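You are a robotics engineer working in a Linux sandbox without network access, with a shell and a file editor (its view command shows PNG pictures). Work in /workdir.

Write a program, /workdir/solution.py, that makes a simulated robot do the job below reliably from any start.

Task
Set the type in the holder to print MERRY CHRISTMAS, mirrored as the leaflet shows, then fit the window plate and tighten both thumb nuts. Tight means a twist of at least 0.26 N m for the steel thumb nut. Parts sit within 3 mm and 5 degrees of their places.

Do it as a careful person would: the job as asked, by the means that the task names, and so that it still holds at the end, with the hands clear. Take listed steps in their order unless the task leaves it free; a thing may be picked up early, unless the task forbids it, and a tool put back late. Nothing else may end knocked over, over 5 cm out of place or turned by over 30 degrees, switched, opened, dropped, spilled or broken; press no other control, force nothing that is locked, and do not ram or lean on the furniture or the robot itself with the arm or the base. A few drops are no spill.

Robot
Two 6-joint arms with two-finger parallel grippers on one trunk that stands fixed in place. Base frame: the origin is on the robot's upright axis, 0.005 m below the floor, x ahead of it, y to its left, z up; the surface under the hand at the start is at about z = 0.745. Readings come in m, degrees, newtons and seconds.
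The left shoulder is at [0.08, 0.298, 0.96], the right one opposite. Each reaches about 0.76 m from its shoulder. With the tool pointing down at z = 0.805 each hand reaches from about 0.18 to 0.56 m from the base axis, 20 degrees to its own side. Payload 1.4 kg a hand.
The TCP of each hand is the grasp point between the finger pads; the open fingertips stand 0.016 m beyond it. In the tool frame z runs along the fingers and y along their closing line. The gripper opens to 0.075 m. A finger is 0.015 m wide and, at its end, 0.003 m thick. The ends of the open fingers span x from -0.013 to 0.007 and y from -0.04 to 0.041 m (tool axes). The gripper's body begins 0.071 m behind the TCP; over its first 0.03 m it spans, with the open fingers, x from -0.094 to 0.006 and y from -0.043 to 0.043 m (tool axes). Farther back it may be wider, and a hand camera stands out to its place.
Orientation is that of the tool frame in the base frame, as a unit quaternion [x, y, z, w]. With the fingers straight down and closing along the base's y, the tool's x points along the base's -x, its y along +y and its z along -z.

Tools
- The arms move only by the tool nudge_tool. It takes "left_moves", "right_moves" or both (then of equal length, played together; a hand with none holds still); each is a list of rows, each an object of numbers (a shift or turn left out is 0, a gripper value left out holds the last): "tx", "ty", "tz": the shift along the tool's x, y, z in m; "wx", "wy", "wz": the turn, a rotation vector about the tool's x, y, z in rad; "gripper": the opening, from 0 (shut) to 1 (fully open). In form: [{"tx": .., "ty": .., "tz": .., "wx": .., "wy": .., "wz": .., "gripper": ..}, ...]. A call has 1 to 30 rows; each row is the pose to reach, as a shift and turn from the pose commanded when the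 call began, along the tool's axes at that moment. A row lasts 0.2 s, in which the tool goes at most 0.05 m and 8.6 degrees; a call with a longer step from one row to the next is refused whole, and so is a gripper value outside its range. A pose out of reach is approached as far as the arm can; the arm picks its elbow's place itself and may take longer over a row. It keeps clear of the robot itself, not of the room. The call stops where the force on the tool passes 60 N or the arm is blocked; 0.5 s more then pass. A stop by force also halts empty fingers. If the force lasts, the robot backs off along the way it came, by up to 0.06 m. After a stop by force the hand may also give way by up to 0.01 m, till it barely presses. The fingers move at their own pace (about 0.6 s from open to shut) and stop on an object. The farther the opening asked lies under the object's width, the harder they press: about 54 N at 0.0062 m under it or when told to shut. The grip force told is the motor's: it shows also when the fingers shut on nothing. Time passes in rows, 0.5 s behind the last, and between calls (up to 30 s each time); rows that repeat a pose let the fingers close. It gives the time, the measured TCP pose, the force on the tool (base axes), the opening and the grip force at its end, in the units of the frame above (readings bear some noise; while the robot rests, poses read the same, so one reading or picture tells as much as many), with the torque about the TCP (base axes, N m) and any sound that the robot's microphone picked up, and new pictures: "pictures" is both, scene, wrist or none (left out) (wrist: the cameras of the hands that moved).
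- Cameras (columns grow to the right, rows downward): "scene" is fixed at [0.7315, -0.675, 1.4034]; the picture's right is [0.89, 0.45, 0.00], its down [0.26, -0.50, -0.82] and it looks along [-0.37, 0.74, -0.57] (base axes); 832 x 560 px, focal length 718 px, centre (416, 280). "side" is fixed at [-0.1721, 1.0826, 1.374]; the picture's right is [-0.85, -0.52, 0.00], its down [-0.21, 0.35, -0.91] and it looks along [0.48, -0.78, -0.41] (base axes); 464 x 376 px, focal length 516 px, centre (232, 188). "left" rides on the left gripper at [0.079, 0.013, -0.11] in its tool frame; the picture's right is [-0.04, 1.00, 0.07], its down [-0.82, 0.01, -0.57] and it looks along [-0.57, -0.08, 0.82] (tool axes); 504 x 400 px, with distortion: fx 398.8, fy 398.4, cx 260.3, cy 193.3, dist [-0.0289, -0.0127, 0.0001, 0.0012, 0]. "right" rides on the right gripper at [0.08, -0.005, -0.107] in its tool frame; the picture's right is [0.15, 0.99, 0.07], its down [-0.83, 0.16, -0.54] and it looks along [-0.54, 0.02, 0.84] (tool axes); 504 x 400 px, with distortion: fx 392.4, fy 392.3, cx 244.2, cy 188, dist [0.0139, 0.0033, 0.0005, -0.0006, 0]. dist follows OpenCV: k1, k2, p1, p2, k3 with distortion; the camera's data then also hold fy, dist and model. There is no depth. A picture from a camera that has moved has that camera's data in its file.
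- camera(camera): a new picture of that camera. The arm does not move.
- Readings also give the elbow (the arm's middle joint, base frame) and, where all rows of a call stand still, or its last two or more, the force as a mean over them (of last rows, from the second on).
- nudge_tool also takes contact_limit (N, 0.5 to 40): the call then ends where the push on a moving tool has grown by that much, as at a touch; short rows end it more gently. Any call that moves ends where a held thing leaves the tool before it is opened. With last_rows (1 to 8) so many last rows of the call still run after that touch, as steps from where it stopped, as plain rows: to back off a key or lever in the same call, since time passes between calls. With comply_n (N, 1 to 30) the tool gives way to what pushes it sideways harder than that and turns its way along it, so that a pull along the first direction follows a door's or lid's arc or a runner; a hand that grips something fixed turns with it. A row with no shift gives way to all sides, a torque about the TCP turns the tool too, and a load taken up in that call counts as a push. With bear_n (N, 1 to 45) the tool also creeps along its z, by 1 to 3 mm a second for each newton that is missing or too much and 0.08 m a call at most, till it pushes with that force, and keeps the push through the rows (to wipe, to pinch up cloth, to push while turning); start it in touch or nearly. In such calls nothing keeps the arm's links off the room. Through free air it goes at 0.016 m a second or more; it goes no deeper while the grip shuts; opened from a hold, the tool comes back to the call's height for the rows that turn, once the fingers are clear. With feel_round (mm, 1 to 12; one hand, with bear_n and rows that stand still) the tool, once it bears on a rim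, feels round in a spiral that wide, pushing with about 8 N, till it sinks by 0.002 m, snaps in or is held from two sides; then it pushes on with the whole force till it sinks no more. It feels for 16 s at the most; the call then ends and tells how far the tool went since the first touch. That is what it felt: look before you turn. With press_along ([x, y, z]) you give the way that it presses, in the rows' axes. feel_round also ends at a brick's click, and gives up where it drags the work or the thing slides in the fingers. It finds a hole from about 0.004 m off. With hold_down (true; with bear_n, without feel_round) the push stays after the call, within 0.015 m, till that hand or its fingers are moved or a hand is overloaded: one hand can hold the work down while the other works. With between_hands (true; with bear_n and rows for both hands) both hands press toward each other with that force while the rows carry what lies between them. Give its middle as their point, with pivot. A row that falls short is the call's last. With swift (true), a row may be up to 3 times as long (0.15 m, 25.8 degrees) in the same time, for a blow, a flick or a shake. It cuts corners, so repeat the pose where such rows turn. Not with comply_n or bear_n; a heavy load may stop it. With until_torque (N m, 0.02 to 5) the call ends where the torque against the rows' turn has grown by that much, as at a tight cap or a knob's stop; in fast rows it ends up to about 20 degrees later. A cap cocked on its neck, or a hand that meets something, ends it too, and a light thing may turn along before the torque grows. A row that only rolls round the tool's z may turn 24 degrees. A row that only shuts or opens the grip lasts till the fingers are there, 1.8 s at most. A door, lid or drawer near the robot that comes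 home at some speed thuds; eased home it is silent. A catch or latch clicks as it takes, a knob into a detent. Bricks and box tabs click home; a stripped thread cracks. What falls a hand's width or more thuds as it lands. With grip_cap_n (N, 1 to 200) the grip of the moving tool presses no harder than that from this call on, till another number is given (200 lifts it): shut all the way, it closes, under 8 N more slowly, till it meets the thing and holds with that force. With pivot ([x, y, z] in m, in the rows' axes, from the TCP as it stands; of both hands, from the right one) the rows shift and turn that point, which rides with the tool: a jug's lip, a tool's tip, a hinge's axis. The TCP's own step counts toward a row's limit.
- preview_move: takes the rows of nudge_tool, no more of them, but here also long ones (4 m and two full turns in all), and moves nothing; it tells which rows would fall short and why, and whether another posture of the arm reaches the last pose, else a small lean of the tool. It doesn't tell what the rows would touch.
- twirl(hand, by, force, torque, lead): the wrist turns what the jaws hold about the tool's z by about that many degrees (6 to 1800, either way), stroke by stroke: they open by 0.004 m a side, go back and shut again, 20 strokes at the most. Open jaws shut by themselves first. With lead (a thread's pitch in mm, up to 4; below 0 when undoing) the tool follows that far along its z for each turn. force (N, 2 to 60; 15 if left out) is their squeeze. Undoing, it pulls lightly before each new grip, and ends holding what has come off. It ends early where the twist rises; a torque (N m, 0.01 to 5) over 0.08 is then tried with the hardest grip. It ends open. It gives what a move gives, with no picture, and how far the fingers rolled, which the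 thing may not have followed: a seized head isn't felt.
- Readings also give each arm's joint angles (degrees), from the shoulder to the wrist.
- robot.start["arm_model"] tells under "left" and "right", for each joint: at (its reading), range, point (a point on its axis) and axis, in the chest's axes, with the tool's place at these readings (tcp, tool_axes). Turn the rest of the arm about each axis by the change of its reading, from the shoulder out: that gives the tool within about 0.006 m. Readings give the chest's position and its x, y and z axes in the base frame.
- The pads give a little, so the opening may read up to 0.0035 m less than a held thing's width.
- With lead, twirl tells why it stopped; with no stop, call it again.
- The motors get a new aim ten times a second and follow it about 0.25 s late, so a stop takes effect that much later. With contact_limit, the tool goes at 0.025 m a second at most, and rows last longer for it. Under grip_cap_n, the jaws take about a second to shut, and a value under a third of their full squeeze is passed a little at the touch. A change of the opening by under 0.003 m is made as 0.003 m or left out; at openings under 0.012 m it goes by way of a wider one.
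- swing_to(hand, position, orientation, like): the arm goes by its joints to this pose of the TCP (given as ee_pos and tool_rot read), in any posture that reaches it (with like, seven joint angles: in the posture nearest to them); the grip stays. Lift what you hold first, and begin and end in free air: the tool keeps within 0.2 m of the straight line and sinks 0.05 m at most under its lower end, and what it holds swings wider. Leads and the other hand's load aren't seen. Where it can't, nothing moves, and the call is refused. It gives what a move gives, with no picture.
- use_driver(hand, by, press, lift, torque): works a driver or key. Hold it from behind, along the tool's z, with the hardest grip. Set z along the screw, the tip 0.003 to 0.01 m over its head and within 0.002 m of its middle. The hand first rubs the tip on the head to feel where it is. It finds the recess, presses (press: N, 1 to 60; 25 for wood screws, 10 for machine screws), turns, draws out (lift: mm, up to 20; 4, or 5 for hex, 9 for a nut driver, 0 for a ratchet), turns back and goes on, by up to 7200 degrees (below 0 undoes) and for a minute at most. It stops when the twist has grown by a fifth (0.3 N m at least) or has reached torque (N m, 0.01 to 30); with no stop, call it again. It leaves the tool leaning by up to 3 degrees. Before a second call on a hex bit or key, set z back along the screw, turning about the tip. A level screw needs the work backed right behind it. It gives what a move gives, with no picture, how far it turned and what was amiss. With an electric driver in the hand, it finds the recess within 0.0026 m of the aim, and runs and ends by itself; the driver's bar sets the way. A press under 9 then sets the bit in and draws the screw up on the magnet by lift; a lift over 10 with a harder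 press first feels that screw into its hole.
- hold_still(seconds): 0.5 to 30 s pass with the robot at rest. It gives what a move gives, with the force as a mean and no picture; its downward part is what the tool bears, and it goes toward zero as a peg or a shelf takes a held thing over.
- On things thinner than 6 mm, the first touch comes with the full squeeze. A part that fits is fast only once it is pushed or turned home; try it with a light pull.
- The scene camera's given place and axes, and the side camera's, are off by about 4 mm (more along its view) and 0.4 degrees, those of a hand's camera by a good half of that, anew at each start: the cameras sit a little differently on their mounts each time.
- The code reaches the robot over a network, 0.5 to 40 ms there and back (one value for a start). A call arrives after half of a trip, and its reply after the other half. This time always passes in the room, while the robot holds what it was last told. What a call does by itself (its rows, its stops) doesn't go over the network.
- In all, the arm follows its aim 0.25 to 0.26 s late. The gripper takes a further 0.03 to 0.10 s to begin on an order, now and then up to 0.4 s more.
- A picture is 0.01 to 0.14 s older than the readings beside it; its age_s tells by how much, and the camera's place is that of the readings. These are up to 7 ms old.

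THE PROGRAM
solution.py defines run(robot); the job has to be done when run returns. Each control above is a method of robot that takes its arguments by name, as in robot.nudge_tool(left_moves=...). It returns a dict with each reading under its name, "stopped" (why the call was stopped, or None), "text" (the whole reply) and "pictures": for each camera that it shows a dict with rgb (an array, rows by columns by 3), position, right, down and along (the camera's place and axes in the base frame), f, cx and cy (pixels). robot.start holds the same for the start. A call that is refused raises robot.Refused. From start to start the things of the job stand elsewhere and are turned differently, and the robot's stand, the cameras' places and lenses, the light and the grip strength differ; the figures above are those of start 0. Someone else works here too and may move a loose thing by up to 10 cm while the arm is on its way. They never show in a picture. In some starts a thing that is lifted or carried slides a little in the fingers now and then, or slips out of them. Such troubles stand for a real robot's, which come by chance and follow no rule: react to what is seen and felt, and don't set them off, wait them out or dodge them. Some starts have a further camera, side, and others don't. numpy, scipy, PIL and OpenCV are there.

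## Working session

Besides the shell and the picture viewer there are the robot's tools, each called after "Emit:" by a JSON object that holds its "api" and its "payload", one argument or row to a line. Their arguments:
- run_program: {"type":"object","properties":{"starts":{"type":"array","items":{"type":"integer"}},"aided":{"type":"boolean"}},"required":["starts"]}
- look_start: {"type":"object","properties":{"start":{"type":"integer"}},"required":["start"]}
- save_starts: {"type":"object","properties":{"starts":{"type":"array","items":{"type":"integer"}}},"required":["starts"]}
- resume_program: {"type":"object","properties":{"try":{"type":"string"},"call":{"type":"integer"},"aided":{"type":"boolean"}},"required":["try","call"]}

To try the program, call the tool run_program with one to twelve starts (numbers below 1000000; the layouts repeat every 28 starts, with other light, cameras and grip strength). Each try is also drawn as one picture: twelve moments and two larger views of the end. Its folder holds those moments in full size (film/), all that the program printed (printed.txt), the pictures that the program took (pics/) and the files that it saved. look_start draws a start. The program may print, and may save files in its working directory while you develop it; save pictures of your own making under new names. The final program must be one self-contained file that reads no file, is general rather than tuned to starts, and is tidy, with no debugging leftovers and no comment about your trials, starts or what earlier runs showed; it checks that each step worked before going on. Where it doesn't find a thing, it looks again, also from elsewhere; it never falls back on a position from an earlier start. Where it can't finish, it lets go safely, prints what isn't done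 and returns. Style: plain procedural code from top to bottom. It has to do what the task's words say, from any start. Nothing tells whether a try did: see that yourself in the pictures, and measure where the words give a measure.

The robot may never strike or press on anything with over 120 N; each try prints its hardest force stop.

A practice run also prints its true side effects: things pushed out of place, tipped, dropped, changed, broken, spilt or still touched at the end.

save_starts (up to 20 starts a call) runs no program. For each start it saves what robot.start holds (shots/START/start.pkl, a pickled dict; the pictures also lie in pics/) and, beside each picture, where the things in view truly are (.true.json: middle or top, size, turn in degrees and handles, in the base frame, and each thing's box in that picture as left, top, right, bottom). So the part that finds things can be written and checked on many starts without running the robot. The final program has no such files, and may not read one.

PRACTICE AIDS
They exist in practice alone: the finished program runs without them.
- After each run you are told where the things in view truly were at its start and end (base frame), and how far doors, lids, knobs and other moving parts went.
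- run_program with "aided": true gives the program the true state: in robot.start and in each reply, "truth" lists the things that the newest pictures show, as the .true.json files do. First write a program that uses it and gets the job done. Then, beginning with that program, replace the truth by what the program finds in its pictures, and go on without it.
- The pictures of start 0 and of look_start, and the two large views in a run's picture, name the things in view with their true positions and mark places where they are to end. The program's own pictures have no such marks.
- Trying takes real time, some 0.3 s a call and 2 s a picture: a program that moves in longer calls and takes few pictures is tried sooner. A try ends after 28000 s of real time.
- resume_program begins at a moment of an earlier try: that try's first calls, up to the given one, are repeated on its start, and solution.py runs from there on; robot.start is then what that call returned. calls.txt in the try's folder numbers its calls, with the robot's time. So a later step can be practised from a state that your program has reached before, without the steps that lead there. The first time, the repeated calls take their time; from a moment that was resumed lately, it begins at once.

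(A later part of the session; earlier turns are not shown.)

Emit:
{"api": "run_program", "payload": {
  "starts": [3,10,12,14,17,19,22,25,26,27],
  "aided": true
}}

```text
start 3: the program ran to its end; ended at 6524 s after 3732 calls; force stops 0; side effects: none; picture: runs/029_start3/film.png
truly, at the start (base frame, m): wooden type holder middle [0.517, 0.015, 0.775], turned -79.0 degrees; snowflake type block middle [0.331, 0.006, 0.763], turned 150.0 degrees; letter m type block middle [0.291, -0.235, 0.763], turned 101.0 degrees; letter e type block middle [0.475, -0.31, 0.771], turned -9.0 degrees; letter r type block middle [0.338, -0.142, 0.763], turned 36.0 degrees; letter r type block middle [0.279, -0.161, 0.763], turned -44.0 degrees; letter y type block middle [0.316, -0.076, 0.763], turned 131.0 degrees; snowflake type block middle [0.478, 0.24, 0.771], turned 172.0 degrees; letter c type block middle [0.416, 0.003, 0.771], turned 31.0 degrees; letter h type block middle [0.306, 0.084, 0.763], turned -167.0 degrees; letter r type block middle [0.414, 0.271, 0.771], turned 32.0 degrees; letter i type block middle [0.411, 0.312, 0.771], turned 93.0 degrees; letter s type block middle [0.405, 0.044, 0.771], turned 176.0 degrees; letter t type block middle [0.629, 0.231, 0.771], turned -18.0 degrees; letter m type block middle [0.359, 0.182, 0.771], turned 102.0 degrees; letter a type block middle [0.661, -0.253, 0.771], turned 14.0 degrees
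truly, at the end (base frame, m): wooden type holder middle [0.434, -0.006, 0.775], turned -81.0 degrees; snowflake type block middle [0.381, 0.4, 0.763], turned -158.0 degrees; letter m type block middle [0.291, -0.235, 0.763], turned 101.0 degrees; letter e type block middle [0.475, -0.311, 0.771], turned -9.0 degrees; letter r type block middle [0.338, -0.142, 0.763], turned 36.0 degrees; letter r type block middle [0.279, -0.161, 0.763], turned -44.0 degrees; letter y type block middle [0.316, -0.076, 0.763], turned 131.0 degrees; snowflake type block middle [0.463, -0.054, 0.784], turned 99.0 degrees; letter c type block middle [0.397, 0.482, 0.763], turned 61.0 degrees; letter h type block middle [0.306, 0.084, 0.763], turned -167.0 degrees; letter r type block middle [0.415, 0.27, 0.771], turned 32.0 degrees; letter i type block middle [0.412, 0.312, 0.771], turned 93.0 degrees; letter s type block middle [0.425, -0.462, 0.763], turned 160.0 degrees; letter t type block middle [0.629, 0.231, 0.771], turned -18.0 degrees; letter m type block middle [0.359, 0.182, 0.771], turned 102.0 degrees; letter a type block middle [0.661, -0.254, 0.771], turned 14.0 degrees
Done: finding the parts
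Not done: setting the type, fitting the plate, tightening the thumb nuts (not every block could be found and set)
real 6995 cpu 282

start 10: the program ran to its end; ended at 2483 s after 1232 calls; force stops 0; side effects: none; picture: runs/029_start10/film.png
truly, at the start (base frame, m): wooden type holder middle [0.496, 0.056, 0.761], turned -66.0 degrees; snowflake type block middle [0.357, 0.175, 0.749], turned 120.0 degrees; letter m type block middle [0.402, -0.095, 0.749], turned 2.0 degrees; letter e type block middle [0.575, -0.215, 0.756], turned -4.0 degrees; letter r type block middle [0.409, 0.05, 0.756], turned 33.0 degrees; letter r type block middle [0.493, -0.174, 0.756], turned -151.0 degrees; letter y type block middle [0.356, -0.273, 0.749], turned 11.0 degrees; snowflake type block middle [0.282, 0.15, 0.749], turned 18.0 degrees; letter c type block middle [0.398, 0.275, 0.756], turned 171.0 degrees; letter h type block middle [0.556, -0.11, 0.756], turned 85.0 degrees; letter r type block middle [0.299, 0.043, 0.749], turned -49.0 degrees; letter i type block middle [0.376, -0.037, 0.749], turned 40.0 degrees; letter s type block middle [0.253, 0.202, 0.749], turned -125.0 degrees; letter t type block middle [0.363, 0.02, 0.749], turned -170.0 degrees; letter m type block middle [0.618, 0.344, 0.756], turned -62.0 degrees; letter a type block middle [0.473, -0.252, 0.756], turned -117.0 degrees
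truly, at the end (base frame, m): wooden type holder middle [0.322, 0.011, 0.753], turned -84.0 degrees; snowflake type block middle [0.338, 0.067, 0.762], turned 96.0 degrees; letter m type block middle [0.348, -0.024, 0.762], turned -84.0 degrees; letter e type block middle [0.346, -0.006, 0.762], turned -84.0 degrees; letter r type block middle [0.344, 0.012, 0.762], turned -85.0 degrees; letter r type block middle [0.304, -0.029, 0.762], turned -84.0 degrees; letter y type block middle [0.34, 0.049, 0.762], turned -84.0 degrees; snowflake type block middle [0.35, -0.041, 0.762], turned -84.0 degrees; letter c type block middle [0.308, -0.064, 0.762], turned -84.0 degrees; letter h type block middle [0.306, -0.046, 0.762], turned 96.0 degrees; letter r type block middle [0.342, 0.031, 0.762], turned -84.0 degrees; letter i type block middle [0.302, -0.011, 0.762], turned 96.0 degrees; letter s type block middle [0.3, 0.007, 0.762], turned -84.0 degrees; letter t type block middle [0.298, 0.027, 0.762], turned -84.0 degrees; letter m type block middle [0.296, 0.045, 0.762], turned -84.0 degrees; letter a type block middle [0.294, 0.063, 0.762], turned -84.0 degrees
Done: finding the parts
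Done: setting the type
Done: fitting the plate
Done: tightening the thumb nuts
[[0.63, 0.59], [0.61, 0.61]]
undo left 4:0.57 9:0.54 14:0.50 20:0.42 26:0.43
undo right 6:0.37 11:0.51 16:0.45 22:0.41 27:0.36
real 5222 cpu 226

start 12: the program did not end by itself; ended at 1331 s after 759 calls; force stops 0; side effects: none; picture: runs/029_start12/film.png
truly, at the start (base frame, m): wooden type holder middle [0.497, -0.027, 0.772], turned -84.0 degrees; snowflake type block middle [0.346, 0.232, 0.76], turned 25.0 degrees; letter m type block middle [0.226, -0.195, 0.76], turned 175.0 degrees; letter e type block middle [0.486, 0.282, 0.768], turned -42.0 degrees; letter r type block middle [0.347, -0.046, 0.76], turned -70.0 degrees; letter r type block middle [0.304, -0.115, 0.76], turned 112.0 degrees; letter y type block middle [0.309, -0.206, 0.76], turned -34.0 degrees; snowflake type block middle [0.435, 0.25, 0.76], turned 7.0 degrees; letter c type block middle [0.427, -0.021, 0.768], turned 167.0 degrees; letter h type block middle [0.547, 0.225, 0.768], turned 178.0 degrees; letter r type block middle [0.728, 0.084, 0.768], turned 113.0 degrees; letter i type block middle [0.39, -0.157, 0.768], turned -116.0 degrees; letter s type block middle [0.629, 0.197, 0.768], turned -3.0 degrees; letter t type block middle [0.56, -0.199, 0.768], turned 158.0 degrees; letter m type block middle [0.385, 0.014, 0.76], turned -118.0 degrees; letter a type block middle [0.481, -0.379, 0.76], turned 30.0 degrees
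truly, at the end (base frame, m): wooden type holder middle [0.337, -0.005, 0.765], turned -101.0 degrees; snowflake type block middle [0.366, 0.042, 0.773], turned -101.0 degrees; letter m type block middle [0.323, 0.034, 0.773], turned -101.0 degrees; letter e type block middle [0.353, -0.027, 0.773], turned -101.0 degrees; letter r type block middle [0.31, -0.036, 0.773], turned -101.0 degrees; letter r type block middle [0.36, 0.009, 0.773], turned -101.0 degrees; letter y type block middle [0.363, 0.025, 0.773], turned -101.0 degrees; snowflake type block middle [0.346, -0.06, 0.773], turned -101.0 degrees; letter c type block middle [0.303, -0.069, 0.773], turned -101.0 degrees; letter h type block middle [0.306, -0.053, 0.773], turned 79.0 degrees; letter r type block middle [0.746, 0.069, 0.754], turned 1.0 degrees; letter i type block middle [0.313, -0.019, 0.773], turned 80.0 degrees; letter s type block middle [0.316, -0.001, 0.773], turned -100.0 degrees; letter t type block middle [0.32, 0.017, 0.773], turned -101.0 degrees; letter m type block middle [0.35, -0.044, 0.773], turned -101.0 degrees; letter a type block middle [0.326, 0.05, 0.773], turned -101.0 degrees
Done: finding the parts

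start 14: the program ran to its end; ended at 2140 s after 1083 calls; force stops 0; side effects: none; picture: runs/029_start14/film.png
truly, at the start (base frame, m): wooden type holder middle [0.506, 0.086, 0.76], turned -90.0 degrees; snowflake type block middle [0.37, 0.353, 0.755], turned 28.0 degrees; letter m type block middle [0.456, -0.265, 0.741], turned -39.0 degrees; letter e type block middle [0.408, 0.281, 0.755], turned 122.0 degrees; letter r type block middle [0.391, 0.434, 0.748], turned 156.0 degrees; letter r type block middle [0.309, 0.222, 0.748], turned -150.0 degrees; letter y type block middle [0.321, -0.073, 0.748], turned 71.0 degrees; snowflake type block middle [0.518, 0.352, 0.755], turned 19.0 degrees; letter c type block middle [0.476, -0.159, 0.755], turned 25.0 degrees; letter h type block middle [0.508, 0.269, 0.755], turned -82.0 degrees; letter r type block middle [0.427, 0.111, 0.755], turned 173.0 degrees; letter i type block middle [0.376, 0.072, 0.755], turned -119.0 degrees; letter s type block middle [0.406, -0.054, 0.755], turned -48.0 degrees; letter t type block middle [0.395, 0.188, 0.755], turned 44.0 degrees; letter m type block middle [0.243, 0.219, 0.748], turned -110.0 degrees; letter a type block middle [0.627, -0.182, 0.755], turned 136.0 degrees
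truly, at the end (base frame, m): wooden type holder middle [0.421, 0.002, 0.76], turned -85.0 degrees; snowflake type block middle [0.438, 0.06, 0.769], turned -85.0 degrees; letter m type block middle [0.395, 0.039, 0.769], turned -85.0 degrees; letter e type block middle [0.445, -0.016, 0.769], turned -85.0 degrees; letter r type block middle [0.443, 0.005, 0.769], turned -85.0 degrees; letter r type block middle [0.441, 0.024, 0.769], turned -85.0 degrees; letter y type block middle [0.44, 0.042, 0.769], turned -85.0 degrees; snowflake type block middle [0.448, -0.052, 0.769], turned -85.0 degrees; letter c type block middle [0.405, -0.074, 0.769], turned -85.0 degrees; letter h type block middle [0.404, -0.056, 0.769], turned -85.0 degrees; letter r type block middle [0.402, -0.038, 0.769], turned -85.0 degrees; letter i type block middle [0.401, -0.019, 0.769], turned 97.0 degrees; letter s type block middle [0.392, 0.075, 0.769], turned 95.0 degrees; letter t type block middle [0.397, 0.021, 0.769], turned -85.0 degrees; letter m type block middle [0.447, -0.034, 0.769], turned -85.0 degrees; letter a type block middle [0.394, 0.057, 0.769], turned -85.0 degrees
Done: finding the parts
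Not done: setting the type, fitting the plate, tightening the thumb nuts (not every block could be found and set)
real 3067 cpu 226

start 17: the program ran to its end; ended at 2896 s after 1414 calls; force stops 0; side effects: none; picture: runs/029_start17/film.png
truly, at the start (base frame, m): wooden type holder middle [0.588, -0.067, 0.773], turned -81.0 degrees; snowflake type block middle [0.37, 0.039, 0.761], turned -13.0 degrees; letter m type block middle [0.39, -0.078, 0.761], turned 65.0 degrees; letter e type block middle [0.489, -0.134, 0.768], turned 34.0 degrees; letter r type block middle [0.255, 0.17, 0.761], turned -57.0 degrees; letter r type block middle [0.68, 0.149, 0.768], turned 23.0 degrees; letter y type block middle [0.44, -0.047, 0.763], turned -91.0 degrees; snowflake type block middle [0.413, 0.283, 0.761], turned -138.0 degrees; letter c type block middle [0.504, -0.17, 0.768], turned 110.0 degrees; letter h type block middle [0.457, 0.158, 0.768], turned -25.0 degrees; letter r type block middle [0.557, -0.233, 0.768], turned 162.0 degrees; letter i type block middle [0.478, -0.207, 0.768], turned -80.0 degrees; letter s type block middle [0.431, 0.014, 0.761], turned -145.0 degrees; letter t type block middle [0.413, -0.231, 0.761], turned 45.0 degrees; letter m type block middle [0.519, 0.25, 0.768], turned 95.0 degrees; letter a type block middle [0.488, 0.007, 0.768], turned 144.0 degrees
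truly, at the end (base frame, m): wooden type holder middle [0.385, -0.006, 0.765], turned -87.0 degrees; snowflake type block middle [0.407, -0.057, 0.773], turned -87.0 degrees; letter m type block middle [0.362, 0.029, 0.773], turned -87.0 degrees; letter e type block middle [0.406, -0.024, 0.773], turned -87.0 degrees; letter r type block middle [0.365, -0.043, 0.773], turned -87.0 degrees; letter r type block middle [0.405, -0.004, 0.773], turned -87.0 degrees; letter y type block middle [0.403, 0.03, 0.773], turned -87.0 degrees; snowflake type block middle [0.403, 0.047, 0.773], turned 93.0 degrees; letter c type block middle [0.367, -0.076, 0.773], turned -87.0 degrees; letter h type block middle [0.366, -0.06, 0.773], turned -87.0 degrees; letter r type block middle [0.404, 0.013, 0.773], turned -87.0 degrees; letter i type block middle [0.364, -0.026, 0.773], turned -87.0 degrees; letter s type block middle [0.361, 0.062, 0.773], turned -87.0 degrees; letter t type block middle [0.363, 0.012, 0.773], turned -88.0 degrees; letter m type block middle [0.407, -0.04, 0.773], turned -87.0 degrees; letter a type block middle [0.361, 0.046, 0.773], turned -87.0 degrees
Done: finding the parts
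Done: setting the type
Done: fitting the plate
Done: tightening the thumb nuts
[[0.59, 0.62], [0.62, 0.6]]
undo left 4:0.59 9:0.52 13:0.51 18:0.49 23:0.49
undo right 4:0.51 9:0.50 13:0.49 19:0.44 24:0.43
real 5289 cpu 223

start 19: the program ran to its end; ended at 2741 s after 1329 calls; force stops 0; side effects: none; picture: runs/029_start19/film.png
truly, at the start (base frame, m): wooden type holder middle [0.511, 0.008, 0.762], turned -79.0 degrees; snowflake type block middle [0.444, -0.042, 0.758], turned -5.0 degrees; letter m type block middle [0.468, -0.318, 0.753], turned 20.0 degrees; letter e type block middle [0.591, -0.146, 0.758], turned 136.0 degrees; letter r type block middle [0.299, 0.08, 0.75], turned -52.0 degrees; letter r type block middle [0.382, -0.103, 0.75], turned 8.0 degrees; letter y type block middle [0.328, -0.196, 0.75], turned -136.0 degrees; snowflake type block middle [0.363, 0.027, 0.75], turned 86.0 degrees; letter c type block middle [0.401, 0.137, 0.758], turned 93.0 degrees; letter h type block middle [0.375, 0.226, 0.758], turned -51.0 degrees; letter r type block middle [0.23, 0.146, 0.75], turned -70.0 degrees; letter i type block middle [0.28, -0.191, 0.75], turned 140.0 degrees; letter s type block middle [0.376, -0.061, 0.75], turned 92.0 degrees; letter t type block middle [0.413, -0.343, 0.75], turned -13.0 degrees; letter m type block middle [0.536, -0.278, 0.758], turned -92.0 degrees; letter a type block middle [0.452, 0.254, 0.758], turned 47.0 degrees
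truly, at the end (base frame, m): wooden type holder middle [0.431, 0.006, 0.762], turned -90.0 degrees; snowflake type block middle [0.451, -0.045, 0.77], turned -90.0 degrees; letter m type block middle [0.451, -0.029, 0.77], turned -90.0 degrees; letter e type block middle [0.451, -0.012, 0.77], turned -90.0 degrees; letter r type block middle [0.411, -0.029, 0.77], turned -90.0 degrees; letter r type block middle [0.451, 0.022, 0.77], turned -90.0 degrees; letter y type block middle [0.451, 0.039, 0.77], turned -90.0 degrees; snowflake type block middle [0.451, 0.055, 0.77], turned 90.0 degrees; letter c type block middle [0.411, -0.062, 0.77], turned -90.0 degrees; letter h type block middle [0.411, -0.045, 0.77], turned -90.0 degrees; letter r type block middle [0.451, 0.004, 0.77], turned -90.0 degrees; letter i type block middle [0.411, -0.013, 0.77], turned 90.0 degrees; letter s type block middle [0.411, 0.072, 0.77], turned -90.0 degrees; letter t type block middle [0.411, 0.023, 0.77], turned -90.0 degrees; letter m type block middle [0.411, 0.039, 0.77], turned -90.0 degrees; letter a type block middle [0.411, 0.055, 0.77], turned -90.0 degrees
Done: finding the parts
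Done: setting the type
Done: fitting the plate
Done: tightening the thumb nuts
[[0.6, 0.71], [0.62, 0.62]]
undo left 4:0.59 8:0.53 13:0.52 17:0.50 22:0.48
undo right 4:0.50 9:0.49 14:0.46 19:0.44 24:0.41
real 5308 cpu 221

start 22: the program ran to its end; ended at 2797 s after 1405 calls; force stops 0; side effects: none; picture: runs/029_start22/film.png
truly, at the start (base frame, m): wooden type holder middle [0.565, -0.162, 0.758], turned -88.0 degrees; snowflake type block middle [0.639, -0.336, 0.754], turned -158.0 degrees; letter m type block middle [0.433, -0.102, 0.746], turned -45.0 degrees; letter e type block middle [0.536, -0.435, 0.754], turned 69.0 degrees; letter r type block middle [0.351, 0.155, 0.746], turned 50.0 degrees; letter r type block middle [0.567, 0.032, 0.754], turned 37.0 degrees; letter y type block middle [0.365, -0.439, 0.746], turned 82.0 degrees; snowflake type block middle [0.394, -0.093, 0.746], turned -9.0 degrees; letter c type block middle [0.665, 0.225, 0.746], turned -150.0 degrees; letter h type block middle [0.353, -0.086, 0.746], turned -162.0 degrees; letter r type block middle [0.416, 0.159, 0.746], turned -164.0 degrees; letter i type block middle [0.37, -0.282, 0.746], turned 142.0 degrees; letter s type block middle [0.345, -0.022, 0.746], turned 136.0 degrees; letter t type block middle [0.419, -0.328, 0.746], turned -20.0 degrees; letter m type block middle [0.425, -0.032, 0.746], turned -63.0 degrees; letter a type block middle [0.482, -0.186, 0.754], turned 174.0 degrees
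truly, at the end (base frame, m): wooden type holder middle [0.394, 0.007, 0.75], turned -98.0 degrees; snowflake type block middle [0.407, -0.049, 0.759], turned -98.0 degrees; letter m type block middle [0.409, -0.032, 0.759], turned -98.0 degrees; letter e type block middle [0.412, -0.015, 0.759], turned -98.0 degrees; letter r type block middle [0.368, -0.026, 0.759], turned -98.0 degrees; letter r type block middle [0.415, 0.004, 0.759], turned -98.0 degrees; letter y type block middle [0.42, 0.038, 0.759], turned -98.0 degrees; snowflake type block middle [0.423, 0.055, 0.759], turned 81.0 degrees; letter c type block middle [0.363, -0.06, 0.759], turned -98.0 degrees; letter h type block middle [0.365, -0.043, 0.759], turned -98.0 degrees; letter r type block middle [0.417, 0.021, 0.759], turned -98.0 degrees; letter i type block middle [0.37, -0.009, 0.759], turned -98.0 degrees; letter s type block middle [0.384, 0.079, 0.759], turned -99.0 degrees; letter t type block middle [0.376, 0.027, 0.759], turned -98.0 degrees; letter m type block middle [0.378, 0.045, 0.759], turned -99.0 degrees; letter a type block middle [0.381, 0.062, 0.759], turned -99.0 degrees
Done: finding the parts
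Done: setting the type
Done: fitting the plate
Done: tightening the thumb nuts
[[0.57, 0.56, 0.64, 0.62], [0.55, 0.62, 0.56]]
undo left 5:0.42 10:0.46 16:0.38 21:0.54 25:0.59
undo right 5:0.38 11:0.42 16:0.46 21:0.52 26:0.45
real 5450 cpu 218

start 25: the program ran to its end; ended at 1956 s after 966 calls; force stops 0; side effects: none; picture: runs/029_start25/film.png
truly, at the start (base frame, m): wooden type holder middle [0.467, -0.178, 0.775], turned -85.0 degrees; snowflake type block middle [0.631, 0.061, 0.771], turned 137.0 degrees; letter m type block middle [0.248, -0.256, 0.764], turned -37.0 degrees; letter e type block middle [0.634, -0.024, 0.771], turned -131.0 degrees; letter r type block middle [0.45, 0.186, 0.764], turned 157.0 degrees; letter r type block middle [0.316, -0.239, 0.764], turned 62.0 degrees; letter y type block middle [0.194, -0.414, 0.764], turned 32.0 degrees; snowflake type block middle [0.38, 0.131, 0.758], turned -166.0 degrees; letter c type block middle [0.403, -0.006, 0.771], turned 19.0 degrees; letter h type block middle [0.547, -0.419, 0.771], turned -103.0 degrees; letter r type block middle [0.378, 0.189, 0.764], turned 82.0 degrees; letter i type block middle [0.343, -0.172, 0.764], turned -128.0 degrees; letter s type block middle [0.33, -0.069, 0.764], turned 109.0 degrees; letter t type block middle [0.336, -0.289, 0.764], turned 175.0 degrees; letter m type block middle [0.361, -0.052, 0.758], turned -53.0 degrees; letter a type block middle [0.364, -0.467, 0.771], turned -73.0 degrees
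truly, at the end (base frame, m): wooden type holder middle [0.427, 0.0, 0.775], turned -96.0 degrees; snowflake type block middle [0.441, -0.052, 0.784], turned -96.0 degrees; letter m type block middle [0.41, 0.037, 0.784], turned -96.0 degrees; letter e type block middle [0.444, -0.02, 0.784], turned -96.0 degrees; letter r type block middle [0.45, 0.186, 0.764], turned 157.0 degrees; letter r type block middle [0.316, -0.239, 0.764], turned 62.0 degrees; letter y type block middle [0.194, -0.414, 0.764], turned 32.0 degrees; snowflake type block middle [0.452, 0.048, 0.784], turned 84.0 degrees; letter c type block middle [0.399, -0.065, 0.784], turned -96.0 degrees; letter h type block middle [0.401, -0.049, 0.784], turned -96.0 degrees; letter r type block middle [0.403, -0.033, 0.784], turned -96.0 degrees; letter i type block middle [0.404, -0.016, 0.784], turned -96.0 degrees; letter s type block middle [0.414, 0.07, 0.784], turned -96.0 degrees; letter t type block middle [0.408, 0.021, 0.784], turned -96.0 degrees; letter m type block middle [0.443, -0.036, 0.784], turned -96.0 degrees; letter a type block middle [0.412, 0.053, 0.784], turned -96.0 degrees
Done: finding the parts
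Not done: setting the type, fitting the plate, tightening the thumb nuts (not every block could be found and set)
real 2926 cpu 213

start 26: the program ran to its end; ended at 3347 s after 1604 calls; force stops 0; side effects: none; picture: runs/029_start26/film.png
truly, at the start (base frame, m): wooden type holder middle [0.516, -0.025, 0.774], turned -117.0 degrees; snowflake type block middle [0.445, 0.286, 0.762], turned 133.0 degrees; letter m type block middle [0.323, -0.344, 0.762], turned 55.0 degrees; letter e type block middle [0.674, 0.28, 0.77], turned -117.0 degrees; letter r type block middle [0.349, -0.006, 0.762], turned 11.0 degrees; letter r type block middle [0.61, -0.209, 0.77], turned 69.0 degrees; letter y type block middle [0.375, -0.292, 0.77], turned 151.0 degrees; snowflake type block middle [0.412, 0.18, 0.757], turned 148.0 degrees; letter c type block middle [0.403, -0.03, 0.77], turned -30.0 degrees; letter h type block middle [0.301, -0.1, 0.762], turned 146.0 degrees; letter r type block middle [0.386, -0.111, 0.77], turned -8.0 degrees; letter i type block middle [0.698, 0.124, 0.77], turned -138.0 degrees; letter s type block middle [0.347, 0.216, 0.762], turned 10.0 degrees; letter t type block middle [0.437, 0.062, 0.77], turned -45.0 degrees; letter m type block middle [0.291, 0.182, 0.762], turned -114.0 degrees; letter a type block middle [0.443, -0.16, 0.77], turned -110.0 degrees
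truly, at the end (base frame, m): wooden type holder middle [0.336, 0.004, 0.766], turned -101.0 degrees; snowflake type block middle [0.346, -0.046, 0.774], turned 79.0 degrees; letter m type block middle [0.324, 0.041, 0.774], turned -101.0 degrees; letter e type block middle [0.352, -0.015, 0.774], turned -102.0 degrees; letter r type block middle [0.359, 0.018, 0.774], turned -101.0 degrees; letter r type block middle [0.355, 0.001, 0.774], turned -101.0 degrees; letter y type block middle [0.362, 0.033, 0.774], turned -101.0 degrees; snowflake type block middle [0.365, 0.048, 0.774], turned -101.0 degrees; letter c type block middle [0.305, -0.055, 0.774], turned -101.0 degrees; letter h type block middle [0.308, -0.039, 0.774], turned -101.0 degrees; letter r type block middle [0.311, -0.024, 0.774], turned -101.0 degrees; letter i type block middle [0.314, -0.008, 0.774], turned -101.0 degrees; letter s type block middle [0.33, 0.072, 0.774], turned -101.0 degrees; letter t type block middle [0.321, 0.026, 0.774], turned -101.0 degrees; letter m type block middle [0.349, -0.031, 0.774], turned -101.0 degrees; letter a type block middle [0.327, 0.056, 0.774], turned -101.0 degrees
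Done: finding the parts
Done: setting the type
Done: fitting the plate
Done: tightening the thumb nuts
[[0.63, 0.63], [0.53, 0.45, 0.57, 0.56, 0.61, 0.6]]
undo left 6:0.30 11:0.47 16:0.49 21:0.48 27:0.43
undo right 5:0.42 11:0.36 16:0.42 21:0.46 27:0.41
real 5966 cpu 225

start 27: the program ran to its end; ended at 3834 s after 2036 calls; force stops 0; side effects: none; picture: runs/029_start27/film.png
truly, at the start (base frame, m): wooden type holder middle [0.495, 0.003, 0.759], turned -93.0 degrees; snowflake type block middle [0.297, 0.107, 0.747], turned 123.0 degrees; letter m type block middle [0.398, 0.048, 0.754], turned 64.0 degrees; letter e type block middle [0.392, -0.296, 0.754], turned -88.0 degrees; letter r type block middle [0.403, -0.243, 0.754], turned 104.0 degrees; letter r type block middle [0.307, 0.049, 0.747], turned 19.0 degrees; letter y type block middle [0.317, -0.116, 0.747], turned -63.0 degrees; snowflake type block middle [0.422, 0.014, 0.754], turned 102.0 degrees; letter c type block middle [0.402, 0.187, 0.754], turned 114.0 degrees; letter h type block middle [0.562, -0.3, 0.754], turned -171.0 degrees; letter r type block middle [0.251, 0.037, 0.747], turned -28.0 degrees; letter i type block middle [0.211, -0.083, 0.747], turned -152.0 degrees; letter s type block middle [0.469, 0.178, 0.754], turned 139.0 degrees; letter t type block middle [0.592, 0.316, 0.754], turned 89.0 degrees; letter m type block middle [0.576, 0.158, 0.754], turned 88.0 degrees; letter a type block middle [0.403, 0.102, 0.754], turned -96.0 degrees
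truly, at the end (base frame, m): wooden type holder middle [0.406, 0.0, 0.759], turned -91.0 degrees; snowflake type block middle [0.426, -0.055, 0.768], turned 89.0 degrees; letter m type block middle [0.427, -0.038, 0.768], turned -91.0 degrees; letter e type block middle [0.427, -0.02, 0.768], turned -91.0 degrees; letter r type block middle [0.428, 0.019, 0.768], turned -91.0 degrees; letter r type block middle [0.428, -0.001, 0.768], turned -91.0 degrees; letter y type block middle [0.429, 0.037, 0.768], turned -91.0 degrees; snowflake type block middle [0.429, 0.054, 0.768], turned -91.0 degrees; letter c type block middle [0.382, -0.073, 0.768], turned -92.0 degrees; letter h type block middle [0.383, -0.055, 0.768], turned -92.0 degrees; letter r type block middle [0.383, -0.037, 0.768], turned -92.0 degrees; letter i type block middle [0.383, -0.017, 0.768], turned -90.0 degrees; letter s type block middle [0.385, 0.074, 0.768], turned -91.0 degrees; letter t type block middle [0.385, 0.021, 0.768], turned -92.0 degrees; letter m type block middle [0.385, 0.038, 0.768], turned -92.0 degrees; letter a type block middle [0.385, 0.056, 0.768], turned -91.0 degrees
Done: finding the parts
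Done: setting the type
Done: fitting the plate
Not done: tightening the thumb nuts (the thumb nuts did not go on)
real 4294 cpu 263
```

```bash
cd /workdir; ls runs/029_start12; cat runs/029_start12/printed.txt; tail -5 runs/029_start12/calls.txt | cut -c1-200; ls runs/029_start12/pics | tail -5; for s in 3 14 25 27; do echo == $s; grep -E "FOUND|TAKE|MARK|UNSEATED|STOPPED|REFUSED" runs/029_start$s/dbg.txt | awk '{print $2}' | sort | uniq -c; done
```

```text
calls.txt
film
film.png
pics
printed.txt
solution.py
Done: finding the parts
755 1325.2 s camera
756 1328.2 s nudge_tool
757 1328.2 s camera
758 1331.2 s nudge_tool
759 1331.2 s camera
813_left.png
815_left.json
815_left.png
818_left.json
818_left.png
== 3
      1 FOUND
     96 MARK
     93 TAKE
      1 UNSEATED
== 14
      1 FOUND
     33 MARK
     30 TAKE
== 25
      1 FOUND
     24 MARK
     21 TAKE
== 27
      1 FOUND
     35 MARK
     30 TAKE
```

```bash
cd /workdir && cat src/g_recognise.py src/h_survey.py
```

```text
# ---------------------------------------------------------------- recognising things

def shows(view, place, size=0.014):
    return sample(view["free"], project(view, place + CORNERS * size)).min() > 0.99


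def best_views(views, place, count):
    def quality(view):
        line = view["pose"][:3, 3] - place
        return line[2] / norm(line) ** 2.5 * (1 if shows(view, place) else 0.3)
    return sorted((view for view in views if shows(view, place, 0.004)), key=quality)[::-1][:count]


def evened(rows):
    rows = rows - rows.mean(-1, keepdims=True)
    return rows / (norm(rows, axis=-1, keepdims=True) + 1e-6)


DISC = np.hypot(*np.mgrid[-8:9, -8:9]) < 8.6


@functools.cache
def face_patterns():
    """Every type face at every turn of 6 degrees, one pixel to the unit, rows along x."""
    names, patterns = list(itertools.product(FACES, np.arange(0, 360, 6) * DEG)), []
    soft = {sign: cv2.GaussianBlur(np.float32(ink(sign)), (0, 0), 8) for sign in FACES}
    for sign, yaw in names:
        patterns.append(-sample(soft[sign], apply(spin(2, -yaw), level_grid((-8, -8), (9, 9), 0, 1.0)[DISC])[:, :2] * 10 + 100))
    return names, evened(np.array(patterns))


def read_face(view, frame, reach):
    """The type face that fits best near the origin of a frame, in its xy plane: likeness, sign and block pose."""
    unit, (names, patterns) = world["unit"], face_patterns()
    size = round(reach / unit) + 8
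    grid = level_grid((-size, -size), (size + 1, size + 1), 0, 1.0) * unit
    windows = sliding_window_view(sample(view["rgb"], project(view, apply(frame, grid)))[..., 0], DISC.shape)[..., DISC]
    contrast = np.minimum(windows.std(-1) / (0.13 * windows.mean(-1) + 1), 1)
    likeness = (evened(windows) * contrast[..., None]).reshape(-1, DISC.sum()) @ patterns.T
    where, which = np.unravel_index(likeness.argmax(), likeness.shape)
    (x, y, _), (sign, yaw) = grid[8:-8, 8:-8].reshape(-1, 3)[where], names[which]
    return likeness.max(), sign, frame @ shift(x, y, -FACE_HEIGHT * unit) @ spin(2, yaw)


def proof(view, block):
    """How clearly (up to 1) the view shows a type face where the block's should be; below 0 if it is not that face."""
    likeness, sign, pose = read_face(view, block["pose"] @ shift(0, 0, FACE_HEIGHT * world["unit"]), 0.002)
    right = sign == block["sign"] and (sign in "HIS*" or pose[:3, 0] @ block["pose"][:3, 0] > 0.9)
    return likeness if right else -likeness


def search_outline(views, shape, poses, reach, step=MM):
    """Try each pose at all level shifts within reach. Gives (merit, best shifted pose) for each, the best first."""
    centre, reach, rim = apply(poses[0], shape["middle"]), round(reach / step), round((shape["radius"] + 0.024) / step)
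    grid = centre + level_grid([-reach - rim] * 2, [reach + rim + 1] * 2, 0, 1.0) * step
    angles = np.arange(12) * 15 * DEG
    totals, counts = np.zeros((len(poses), 2 * reach + 1, 2 * reach + 1)), np.full(len(poses), 15)
    for view in views:
        eye, pixels = view["pose"][:3, 3], project(view, grid)
        maps = edge_merit(view, pixels, np.c_[np.cos(angles), np.sin(angles)][:, None, None], False)
        windows = sliding_window_view(maps, totals.shape[1:], axis=(1, 2))
        for k, pose in enumerate(poses):
            points, _, normals = edge_pixels(view, in_sight(view, shape, pose), pose)
            level = eye + (points - eye) * ((centre[2] - eye[2]) / (points[:, 2:] - eye[2]))
            row, column = np.clip(np.round((level - centre)[:, :2] / step).astype(int) + rim, 0, 2 * rim).T
            direction = np.round(np.arctan2(normals[:, 1], normals[:, 0]) / angles[1]).astype(int) % 12
            totals[k] += cv2.dilate(windows[direction, row, column].sum(0), np.ones((3, 3)))
            counts[k] += len(points)
    shifts = square_shifts(reach * step, step)
    found = [(total.max() / count, shift(*shifts[cv2.blur(total, (3, 3)).argmax()]) @ pose)
             for total, count, pose in zip(totals, counts, poses)]
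    return sorted(found, key=lambda one: -one[0])


def refine(views, thing, tilt=0.003, covers=()):
    """Fit a thing that rests on the table in several views, which may disagree by a few millimetres."""
    shape, pose, shifts = thing["shape"], thing["pose"], square_shifts(0.003, 0.00075)
    for reaches in ((3, 2), (2, 1.5)):
        own = np.array([shifts[merits([view], shape, pose, shifts, covers).argmax()] for view in views])
        pose, shifts = shift(*own.mean(0)) @ pose, square_shifts(0.0006, 0.0003)
        views = [dict(view, pose=shift(*own.mean(0) - move) @ view["pose"]) for view, move in zip(views, own)]
        pose = fit(views, shape, pose, (0.005, 0.005, 0.0002 + tilt / 100, tilt, tilt, 0.1), reaches, covers)[0]
    return dict(thing, pose=pose, merit=merit(views, shape, pose, covers))


def slopes_at(place, angles):
    """The ways a thing may rest at a place, as turn and floor height: level or, at the mat's edge, leaning."""
    if abs(off_mat(place)) > 0.028:
        return [(np.eye(4), floor_at(place))]
    outward = (off_mat(place + MM * np.eye(3)) - off_mat(place)) / MM
    return [(np.eye(4), MAT_TOP), (np.eye(4), TABLE_TOP)] + \
        [(pose_of(np.zeros(3), turn(np.cross(UP, outward) * angle * DEG)), TABLE_TOP) for angle in angles]


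def standing_block(views, place, reach):
    """The standing or leaning block that is best borne out near a place (or None), and whether it is beyond doubt."""
    guesses = []
    for slope, floor in slopes_at(place, (24,)):
        top = floor + world["unit"] * (FACE_HEIGHT if slope[2, 2] == 1 else 31)
        readings = [read_face(view, shift(place[0], place[1], top) @ slope, reach) for view in views]
        for sign in {sign for likeness, sign, _ in readings if likeness > 0.74}:
            likeness, _, pose = max((reading for reading in readings if reading[1] == sign), key=lambda one: one[0])
            for yaw in np.arange(3 if sign == "*" else 1) * 60 * DEG:
                block = refine(views, thing_of("block", pose @ spin(2, yaw), sign), 0.003 if slope[2, 2] == 1 else 0.1)
                guesses.append((block["merit"] + likeness + 0.1 * (sign == "*"), block))
    score, block = max((guess for guess in guesses if not overlaps(guess[1])), key=lambda one: one[0], default=(0, None))
    dbg("   standing", score, block and (block["sign"], round(block["merit"], 2)))
    return block if score > 1.2 else None, score > 1.44


def best_resting(views, kind, lies, place, reach):
    """The thing of a kind that is best borne out near a place, lying in one of the given ways."""
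    shape, tilt = thing_of(kind, None)["shape"], 0.1 if abs(off_mat(place)) < 0.028 else 0.003
    poses = [resting(shape, slope @ lie, place, floor) for slope, floor in slopes_at(place, (20,)) for lie in lies]
    guesses = [refine(views, thing_of(kind, pose), tilt)
               for _, pose in search_outline(views, shape, poses, reach)[:3]]
    return max(guesses, key=lambda thing: thing["merit"])


def identify(views, place, reach):
    """The block or nut that close views show near a place, or None."""
    nut = best_resting(views, "nut", [np.eye(4)], place, reach)
    dbg("   nut", nut["merit"])
    if not open_slots():
        return nut if nut["merit"] > 0.45 and not overlaps(nut) else None
    block, sure = standing_block(views, place, reach)
    if sure:
        return block
    if nut["merit"] > 0.65 and not overlaps(nut):
        return nut
    yaws = spin(2, np.arange(0, 360, 12) * DEG)
    guesses = [best_resting(views, "block", lies, place, reach)
               for lies in (yaws[:15], yaws @ spin(1, 90 * DEG), yaws @ spin(0, 98 * DEG))]
    dbg("   lying", np.array([guess["merit"] for guess in guesses]))
    guesses.append(dict(nut, merit=nut["merit"] - 0.1))
    if block:
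        guesses[0] = dict(block, merit=max(block["merit"], guesses[0]["merit"]) + 0.03)
    return max((one for one in guesses if one["merit"] > 0.4 and not overlaps(one)), key=lambda one: one["merit"], default=None)


def overhead(views, grid, picture_of, share):
    """For each grid point, the value that this share of the views that show it stay under."""
    layers = []
    for view in views:
        lines, pixels = view["pose"][:3, 3] - grid, project(view, grid)
        good = (sample(view["free"], pixels) > 0.99) & (norm(lines, axis=-1) < 1.9 * lines[..., 2])
        layers.append(np.where(good, sample(picture_of(view), pixels), np.inf))
    layers = np.sort(layers, axis=0)
    rank = (share * (np.isfinite(layers).sum(0) - 1)).astype(int)
    return np.nan_to_num(np.take_along_axis(layers, rank[None], 0)[0], posinf=np.nan)


def largest_oblong(mask, grid):
    """Pose (x along the long side, toward the robot's right) and half size of the largest patch of a mask."""
    outlines = cv2.findContours(cv2.morphologyEx(np.uint8(mask), cv2.MORPH_OPEN, np.ones((3, 3))),
                                cv2.RETR_EXTERNAL, cv2.CHAIN_APPROX_NONE)[0]
    if not outlines:
        raise Unfinished("the mat was not found")
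    column, row = max(outlines, key=cv2.contourArea)[:, 0].T
    (x, y), size, angle = cv2.minAreaRect(np.float32(grid[row, column, :2] / MM))
    yaw = wrap((angle + 90 * (size[0] > size[1])) * DEG, np.pi) - np.pi / 2
    return shift(x * MM, y * MM, grid[0, 0, 2]) @ spin(2, yaw), np.sort(size)[::-1] * MM / 2


def mat_coloured(views, grid):
    tint = overhead(views, grid, lambda view: redness(view["rgb"]), 0.5)
    green, other = np.nanpercentile(tint, (10, 70))
    return tint < 0.6 * green + 0.4 * other


def find_mat(views):
    """The mat, and the stretch of its far edge behind which the leaflet stands."""
    grid = level_grid((0.2, -0.65), (0.9, 0.65), MAT_TOP, 0.003)
    world["mat"], world["mat size"] = largest_oblong(mat_coloured(views, grid), grid)
    along = np.arange(-0.4, 0.4, 0.005)
    strip = apply(world["mat"], level_grid((-0.4, 0.025), (0.4, 0.06), 0, 0.005) + [0, world["mat size"][1], 0])
    blue = np.nan_to_num(overhead(views, strip, lambda view: view["rgb"][..., 2] / (view["rgb"][..., 1] + 10), 0.5)).max(1)
    white = along[cv2.medianBlur(np.float32(blue), 5)[:, 0] > 0.87 * np.percentile(blue, 90)]
    world["leaflet"] = (white.min() - 0.01, white.max() + 0.01) if len(white) else (-0.4, 0.4)


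def find_plate(views):
    """The dark plate, lying on its battens or anywhere else."""
    unit, grid = world["unit"], level_grid((0.15, -0.55), (0.85, 0.55), MAT_TOP + 0.01, 0.004)
    light = overhead(views, grid, lambda view: view["rgb"].max(2) / np.median(view["rgb"][:150].max(2)), 0.5)
    dark = np.float32((light < 0.6) & ~mat_coloured(views, grid) & in_work_area(grid))
    patch, shape, spots = level_grid((-0.16, -0.16), (0.161, 0.161), 0, 0.004), plate_shape(unit), []
    for yaw in np.arange(0, 180, 4) * DEG:
        x, y, _ = np.abs(apply(spin(2, -yaw), patch)).transpose(2, 0, 1) / unit
        inside, ring = (x < 98) & (y < 40) | (x < 134) & (y < 17), (x < 160) & (y < 65)
        score = cv2.filter2D(dark, -1, inside / inside.sum() - ring / ring.sum()) * (grid[..., 0] > 0.25)
        spots.append((score.max(), shift(*grid.reshape(-1, 3)[score.argmax()]) @ spin(2, yaw)))
    guess = max(spots, key=lambda spot: spot[0])[1]
    views = sorted(views, key=lambda view: -len(in_sight(view, shape, guess)) / norm((view["pose"] - guess)[:3, 3]) ** 2)[:6]
    spread = (0.01, 0.01, 0.008, 0.05, 0.05, 0.1)
    poses = [fit(views, shape, above(guess, up) @ spin(2, yaw), spread, (14, 10, 6, 4, 3, 2))[0]
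             for yaw in (0, np.pi) for up in (-0.014, 0, 0.02, 0.033)]
    plates = [dict(thing_of("plate", pose), merit=merit(views, shape, pose)) for pose in poses]
    return max(plates, key=lambda plate: plate["merit"])


def in_work_area(points):
    along, across, _ = np.moveaxis(apply(inv(world["mat"]), points), -1, 0)
    half_length, half_depth = world["mat size"]
    at_leaflet = (along > world["leaflet"][0]) & (along < world["leaflet"][1])
    return (np.abs(along) < half_length + 0.17) & (across > -half_depth - 0.22) & (points[..., 0] > 0.16) \
        & (across < half_depth + np.where(at_leaflet, 0.008, 0.1))


def clutter(view):
    """Where a picture has edges of several directions close together; the mat's fine lines do not count."""
    red = np.log(cv2.GaussianBlur(cv2.morphologyEx(view["rgb"][..., 0], cv2.MORPH_OPEN, np.ones((4, 4))), (0, 0), 1) + 40)
    du, dv = cv2.Sobel(red, -1, 1, 0) / 8, cv2.Sobel(red, -1, 0, 1) / 8
    size = np.hypot(du, dv) + 1e-6
    weight = np.clip(size / 0.01 - 0.7, 0, 2) * view["free"] / size ** 2
    uu, uv, vv = (cv2.GaussianBlur(a * b * weight, (0, 0), 7) for a, b in ((du, du), (du, dv), (dv, dv)))
    return (uu + vv) / 2 - np.hypot((uu - vv) / 2, uv)


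def box_distances(points, thing):
    """How far points are from a thing (below 0: inside it)."""
    local, nearest = apply(inv(thing["pose"]), points), np.inf
    for low, high in thing["shape"]["boxes"]:
        beyond = np.maximum(low - local, local - high)
        nearest = np.minimum(nearest, norm(np.maximum(beyond, 0), axis=-1) + np.minimum(beyond.max(-1), 0))
    return nearest


def overlaps(thing):
    return any(box_distances(middle_of(thing), other) < 0.006 for other in world["things"])


def past_things(view):
    """The view without the parts in which known things are."""
    free = view["free"].copy()
    for thing in world["things"]:
        if apply(inv(view["pose"]), middle_of(thing))[2] > 0.05:
            blot(free, project(view, apply(thing["pose"], thing["shape"]["corners"])))
    return dict(view, free=free)


def unexplained_places(views, low, high):
    """Places between two corners where something small lies that is not among the known things, the likeliest first."""
    grid = level_grid(low, high, MAT_TOP + 0.012, 0.004)
    busy = np.nan_to_num(overhead([past_things(view) for view in views], grid, clutter, 0.3)) * in_work_area(grid)
    busy = cv2.GaussianBlur(busy, (0, 0), 1.5)
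    peaks = (busy > 0.07) & (busy == cv2.dilate(busy, np.ones((9, 9))))
    dbg("  busy", np.sort(busy[peaks])[::-1])
    return grid[peaks][np.argsort(-busy[peaks])]


# ---------------------------------------------------------------- surveying the table

def covering_poses(targets, distance, times):
    """Tool poses of each hand from which every target point is seen so many times."""
    options = []
    for hand in HANDS:
        arm = arms[hand]
        free = cv2.erode(past_fingers(hand, FULL_OPENING), np.ones((33, 33)))
        own = targets[targets[:, 1] * SIDE[hand] > -0.05]
        for aim in own[::1 + len(own) // 60]:
            for pose in viewpoints(hand, aim, [distance], np.arange(0, 31, 10) * DEG, np.arange(-90, 91, 45) * DEG)[0]:
                camera = pose @ arm["camera"]
                lines = camera[:3, 3] - targets
                shown = (sample(free, project(dict(arm["optics"], pose=camera), targets)) > 0.99) \
                    & (norm(lines, axis=1) < np.minimum(1.3 * distance, 1.6 * lines[:, 2]))
                if pose[0, 3] < world["back"] - 0.13:
                    options.append((hand, pose, camera[:3, 3], shown))
    chosen, need = {hand: [] for hand in HANDS}, np.full(len(targets), times)
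    while options:
        hand, pose, eye, shown = max(options, key=lambda option: (need[option[3]] ** 2).sum())
        if (need[shown] ** 2).sum() < 1 + len(targets) / 100:
            break
        chosen[hand].append(pose)
        need = np.maximum(need - shown, 0)
        options = [option for option in options if norm(option[2] - eye) > 0.05]
    return chosen


def tour(hand, poses):
    """Take a picture from each of the poses, the nearest first."""
    poses = list(poses)
    while poses:
        work_with(hand)
        poses.sort(key=lambda pose: -norm(offset(pose, tool(hand)) * np.repeat((3, 1), 3)))
        travel(hand, poses.pop(), FULL_OPENING)
        yield look(hand)


def close_views(points, count, hand=None):
    """Pictures of a place, or of several points, from near by: the first from above, the others from other sides."""
    points = np.atleast_2d(points)
    place = points.mean(0)
    hand = hand or ("left" if place[1] > 0 else "right")
    poses, _ = viewpoints(hand, place, (0.2, 0.24, 0.28), np.arange(-10, 41, 10) * DEG, np.arange(-150, 151, 15) * DEG)
    poses = poses[leaflet_room(hand_places(hand, poses, FULL_OPENING)).min(1) > 0.02]
    if not len(poses):
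        return []
    cameras, free = poses @ arms[hand]["camera"], cv2.erode(past_fingers(hand, FULL_OPENING), np.ones((21, 21)))
    shown = np.array([sample(free, project(dict(arms[hand]["optics"], pose=camera), points)).mean() for camera in cameras])
    lines = cameras[:, :3, 3] - place
    distance = norm(lines, axis=1)
    lines /= distance[:, None]
    quality = lines[:, 2] - 2 * distance + 2 * shown
    chosen = [quality.argmax()]
    while len(chosen) < count:
        chosen.append((quality + norm(lines[:, None] - lines[chosen], axis=2).min(1).clip(0, 0.6)).argmax())
    return list(tour(hand, poses[chosen]))


def things_of(kind):
    return [thing for thing in world["things"] if thing["kind"] == kind]


def seated_things():
    return [thing for thing in world["things"] if "seat" in thing]


def loose_things(kinds=("block", "nut")):
    return [thing for thing in world["things"] if thing["kind"] in kinds and "seat" not in thing]


def forget(thing):
    world["things"] = [other for other in world["things"] if other is not thing]


def all_found():
    return len(things_of("block")) >= len("".join(ROWS)) and len(things_of("nut")) >= 2


def search(views, low, high):
    """Add the things between two corners to the known ones, looking closer where the views leave doubt."""
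    for _ in range(2 if open_slots() else 0):
        for place in unexplained_places(views, low, high):
            block, sure = standing_block(best_views(views, place, 3), place, 0.016)
            world["things"] += [block] if sure else []
    for place in unexplained_places(views, low, high)[:14]:
        if not all_found() and all(box_distances(place, thing) > 0.008 for thing in world["things"]):
            near = close_views(place, 3)
            thing = near and identify(near, place, 0.028)
            dbg("  inspected", place / MM, thing and (thing["kind"], thing["sign"], thing["merit"]))
            world["things"] += [thing] if thing else []


def views_of_area(low, high):
    targets = level_grid(low, high, MAT_TOP + 0.01, 0.04).reshape(-1, 3)
    poses = covering_poses(targets, 0.31, 2)
    return [view for hand in HANDS[::-1] for view in tour(hand, poses[hand])]


def find_again(thing):
    """Look for a block, a nut or the plate that is not as expected: first where it should be, then round about."""
    place = middle_of(thing) * [1, 1, 0] + [0, 0, MAT_TOP + 0.012]
    reach = 0.12 + thing["shape"]["radius"]
    low, high = np.maximum(place[:2] - reach, (0.18, -0.6)), np.minimum(place[:2] + reach, (0.85, 0.6))
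    if thing["kind"] == "plate":
        thing.update(find_plate(views_of_area(low, high)))
        return
    forget(thing)
    views = close_views(place, 3)
    found = views and identify(views, place, 0.028)
    dbg("  again", place / MM, found and (found["kind"], found["sign"], found["merit"], middle_of(found)))
    if found:
        world["things"].append(found)
    else:
        search(views + views_of_area(low, high), low, high)


def find_all_again():
    """Forget where the loose blocks and nuts are, and look over the whole table for them."""
    dbg("FIND ALL AGAIN")
    for thing in loose_things():
        forget(thing)
    search(views_of_area((0.18, -0.56), (world["back"] + 0.03, 0.561)), (0.16, -0.6), (0.85, 0.6))


def survey():
    """Look over the whole table and note where everything lies."""
    world["back"] = world["holder"]["pose"][0, 3] + 0.19
    world["holder"] = thing_of("holder", world["holder"]["pose"])
    views = views_of_area((0.18, -0.52), (world["back"] + 0.03, 0.521))
    find_mat(views)
    world["plate"] = find_plate(views)
    world["things"] = [world["holder"], world["plate"], thing_of("battens", world["plate"]["pose"])]
    search(views, (0.16, -0.56), (0.85, 0.56))
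```

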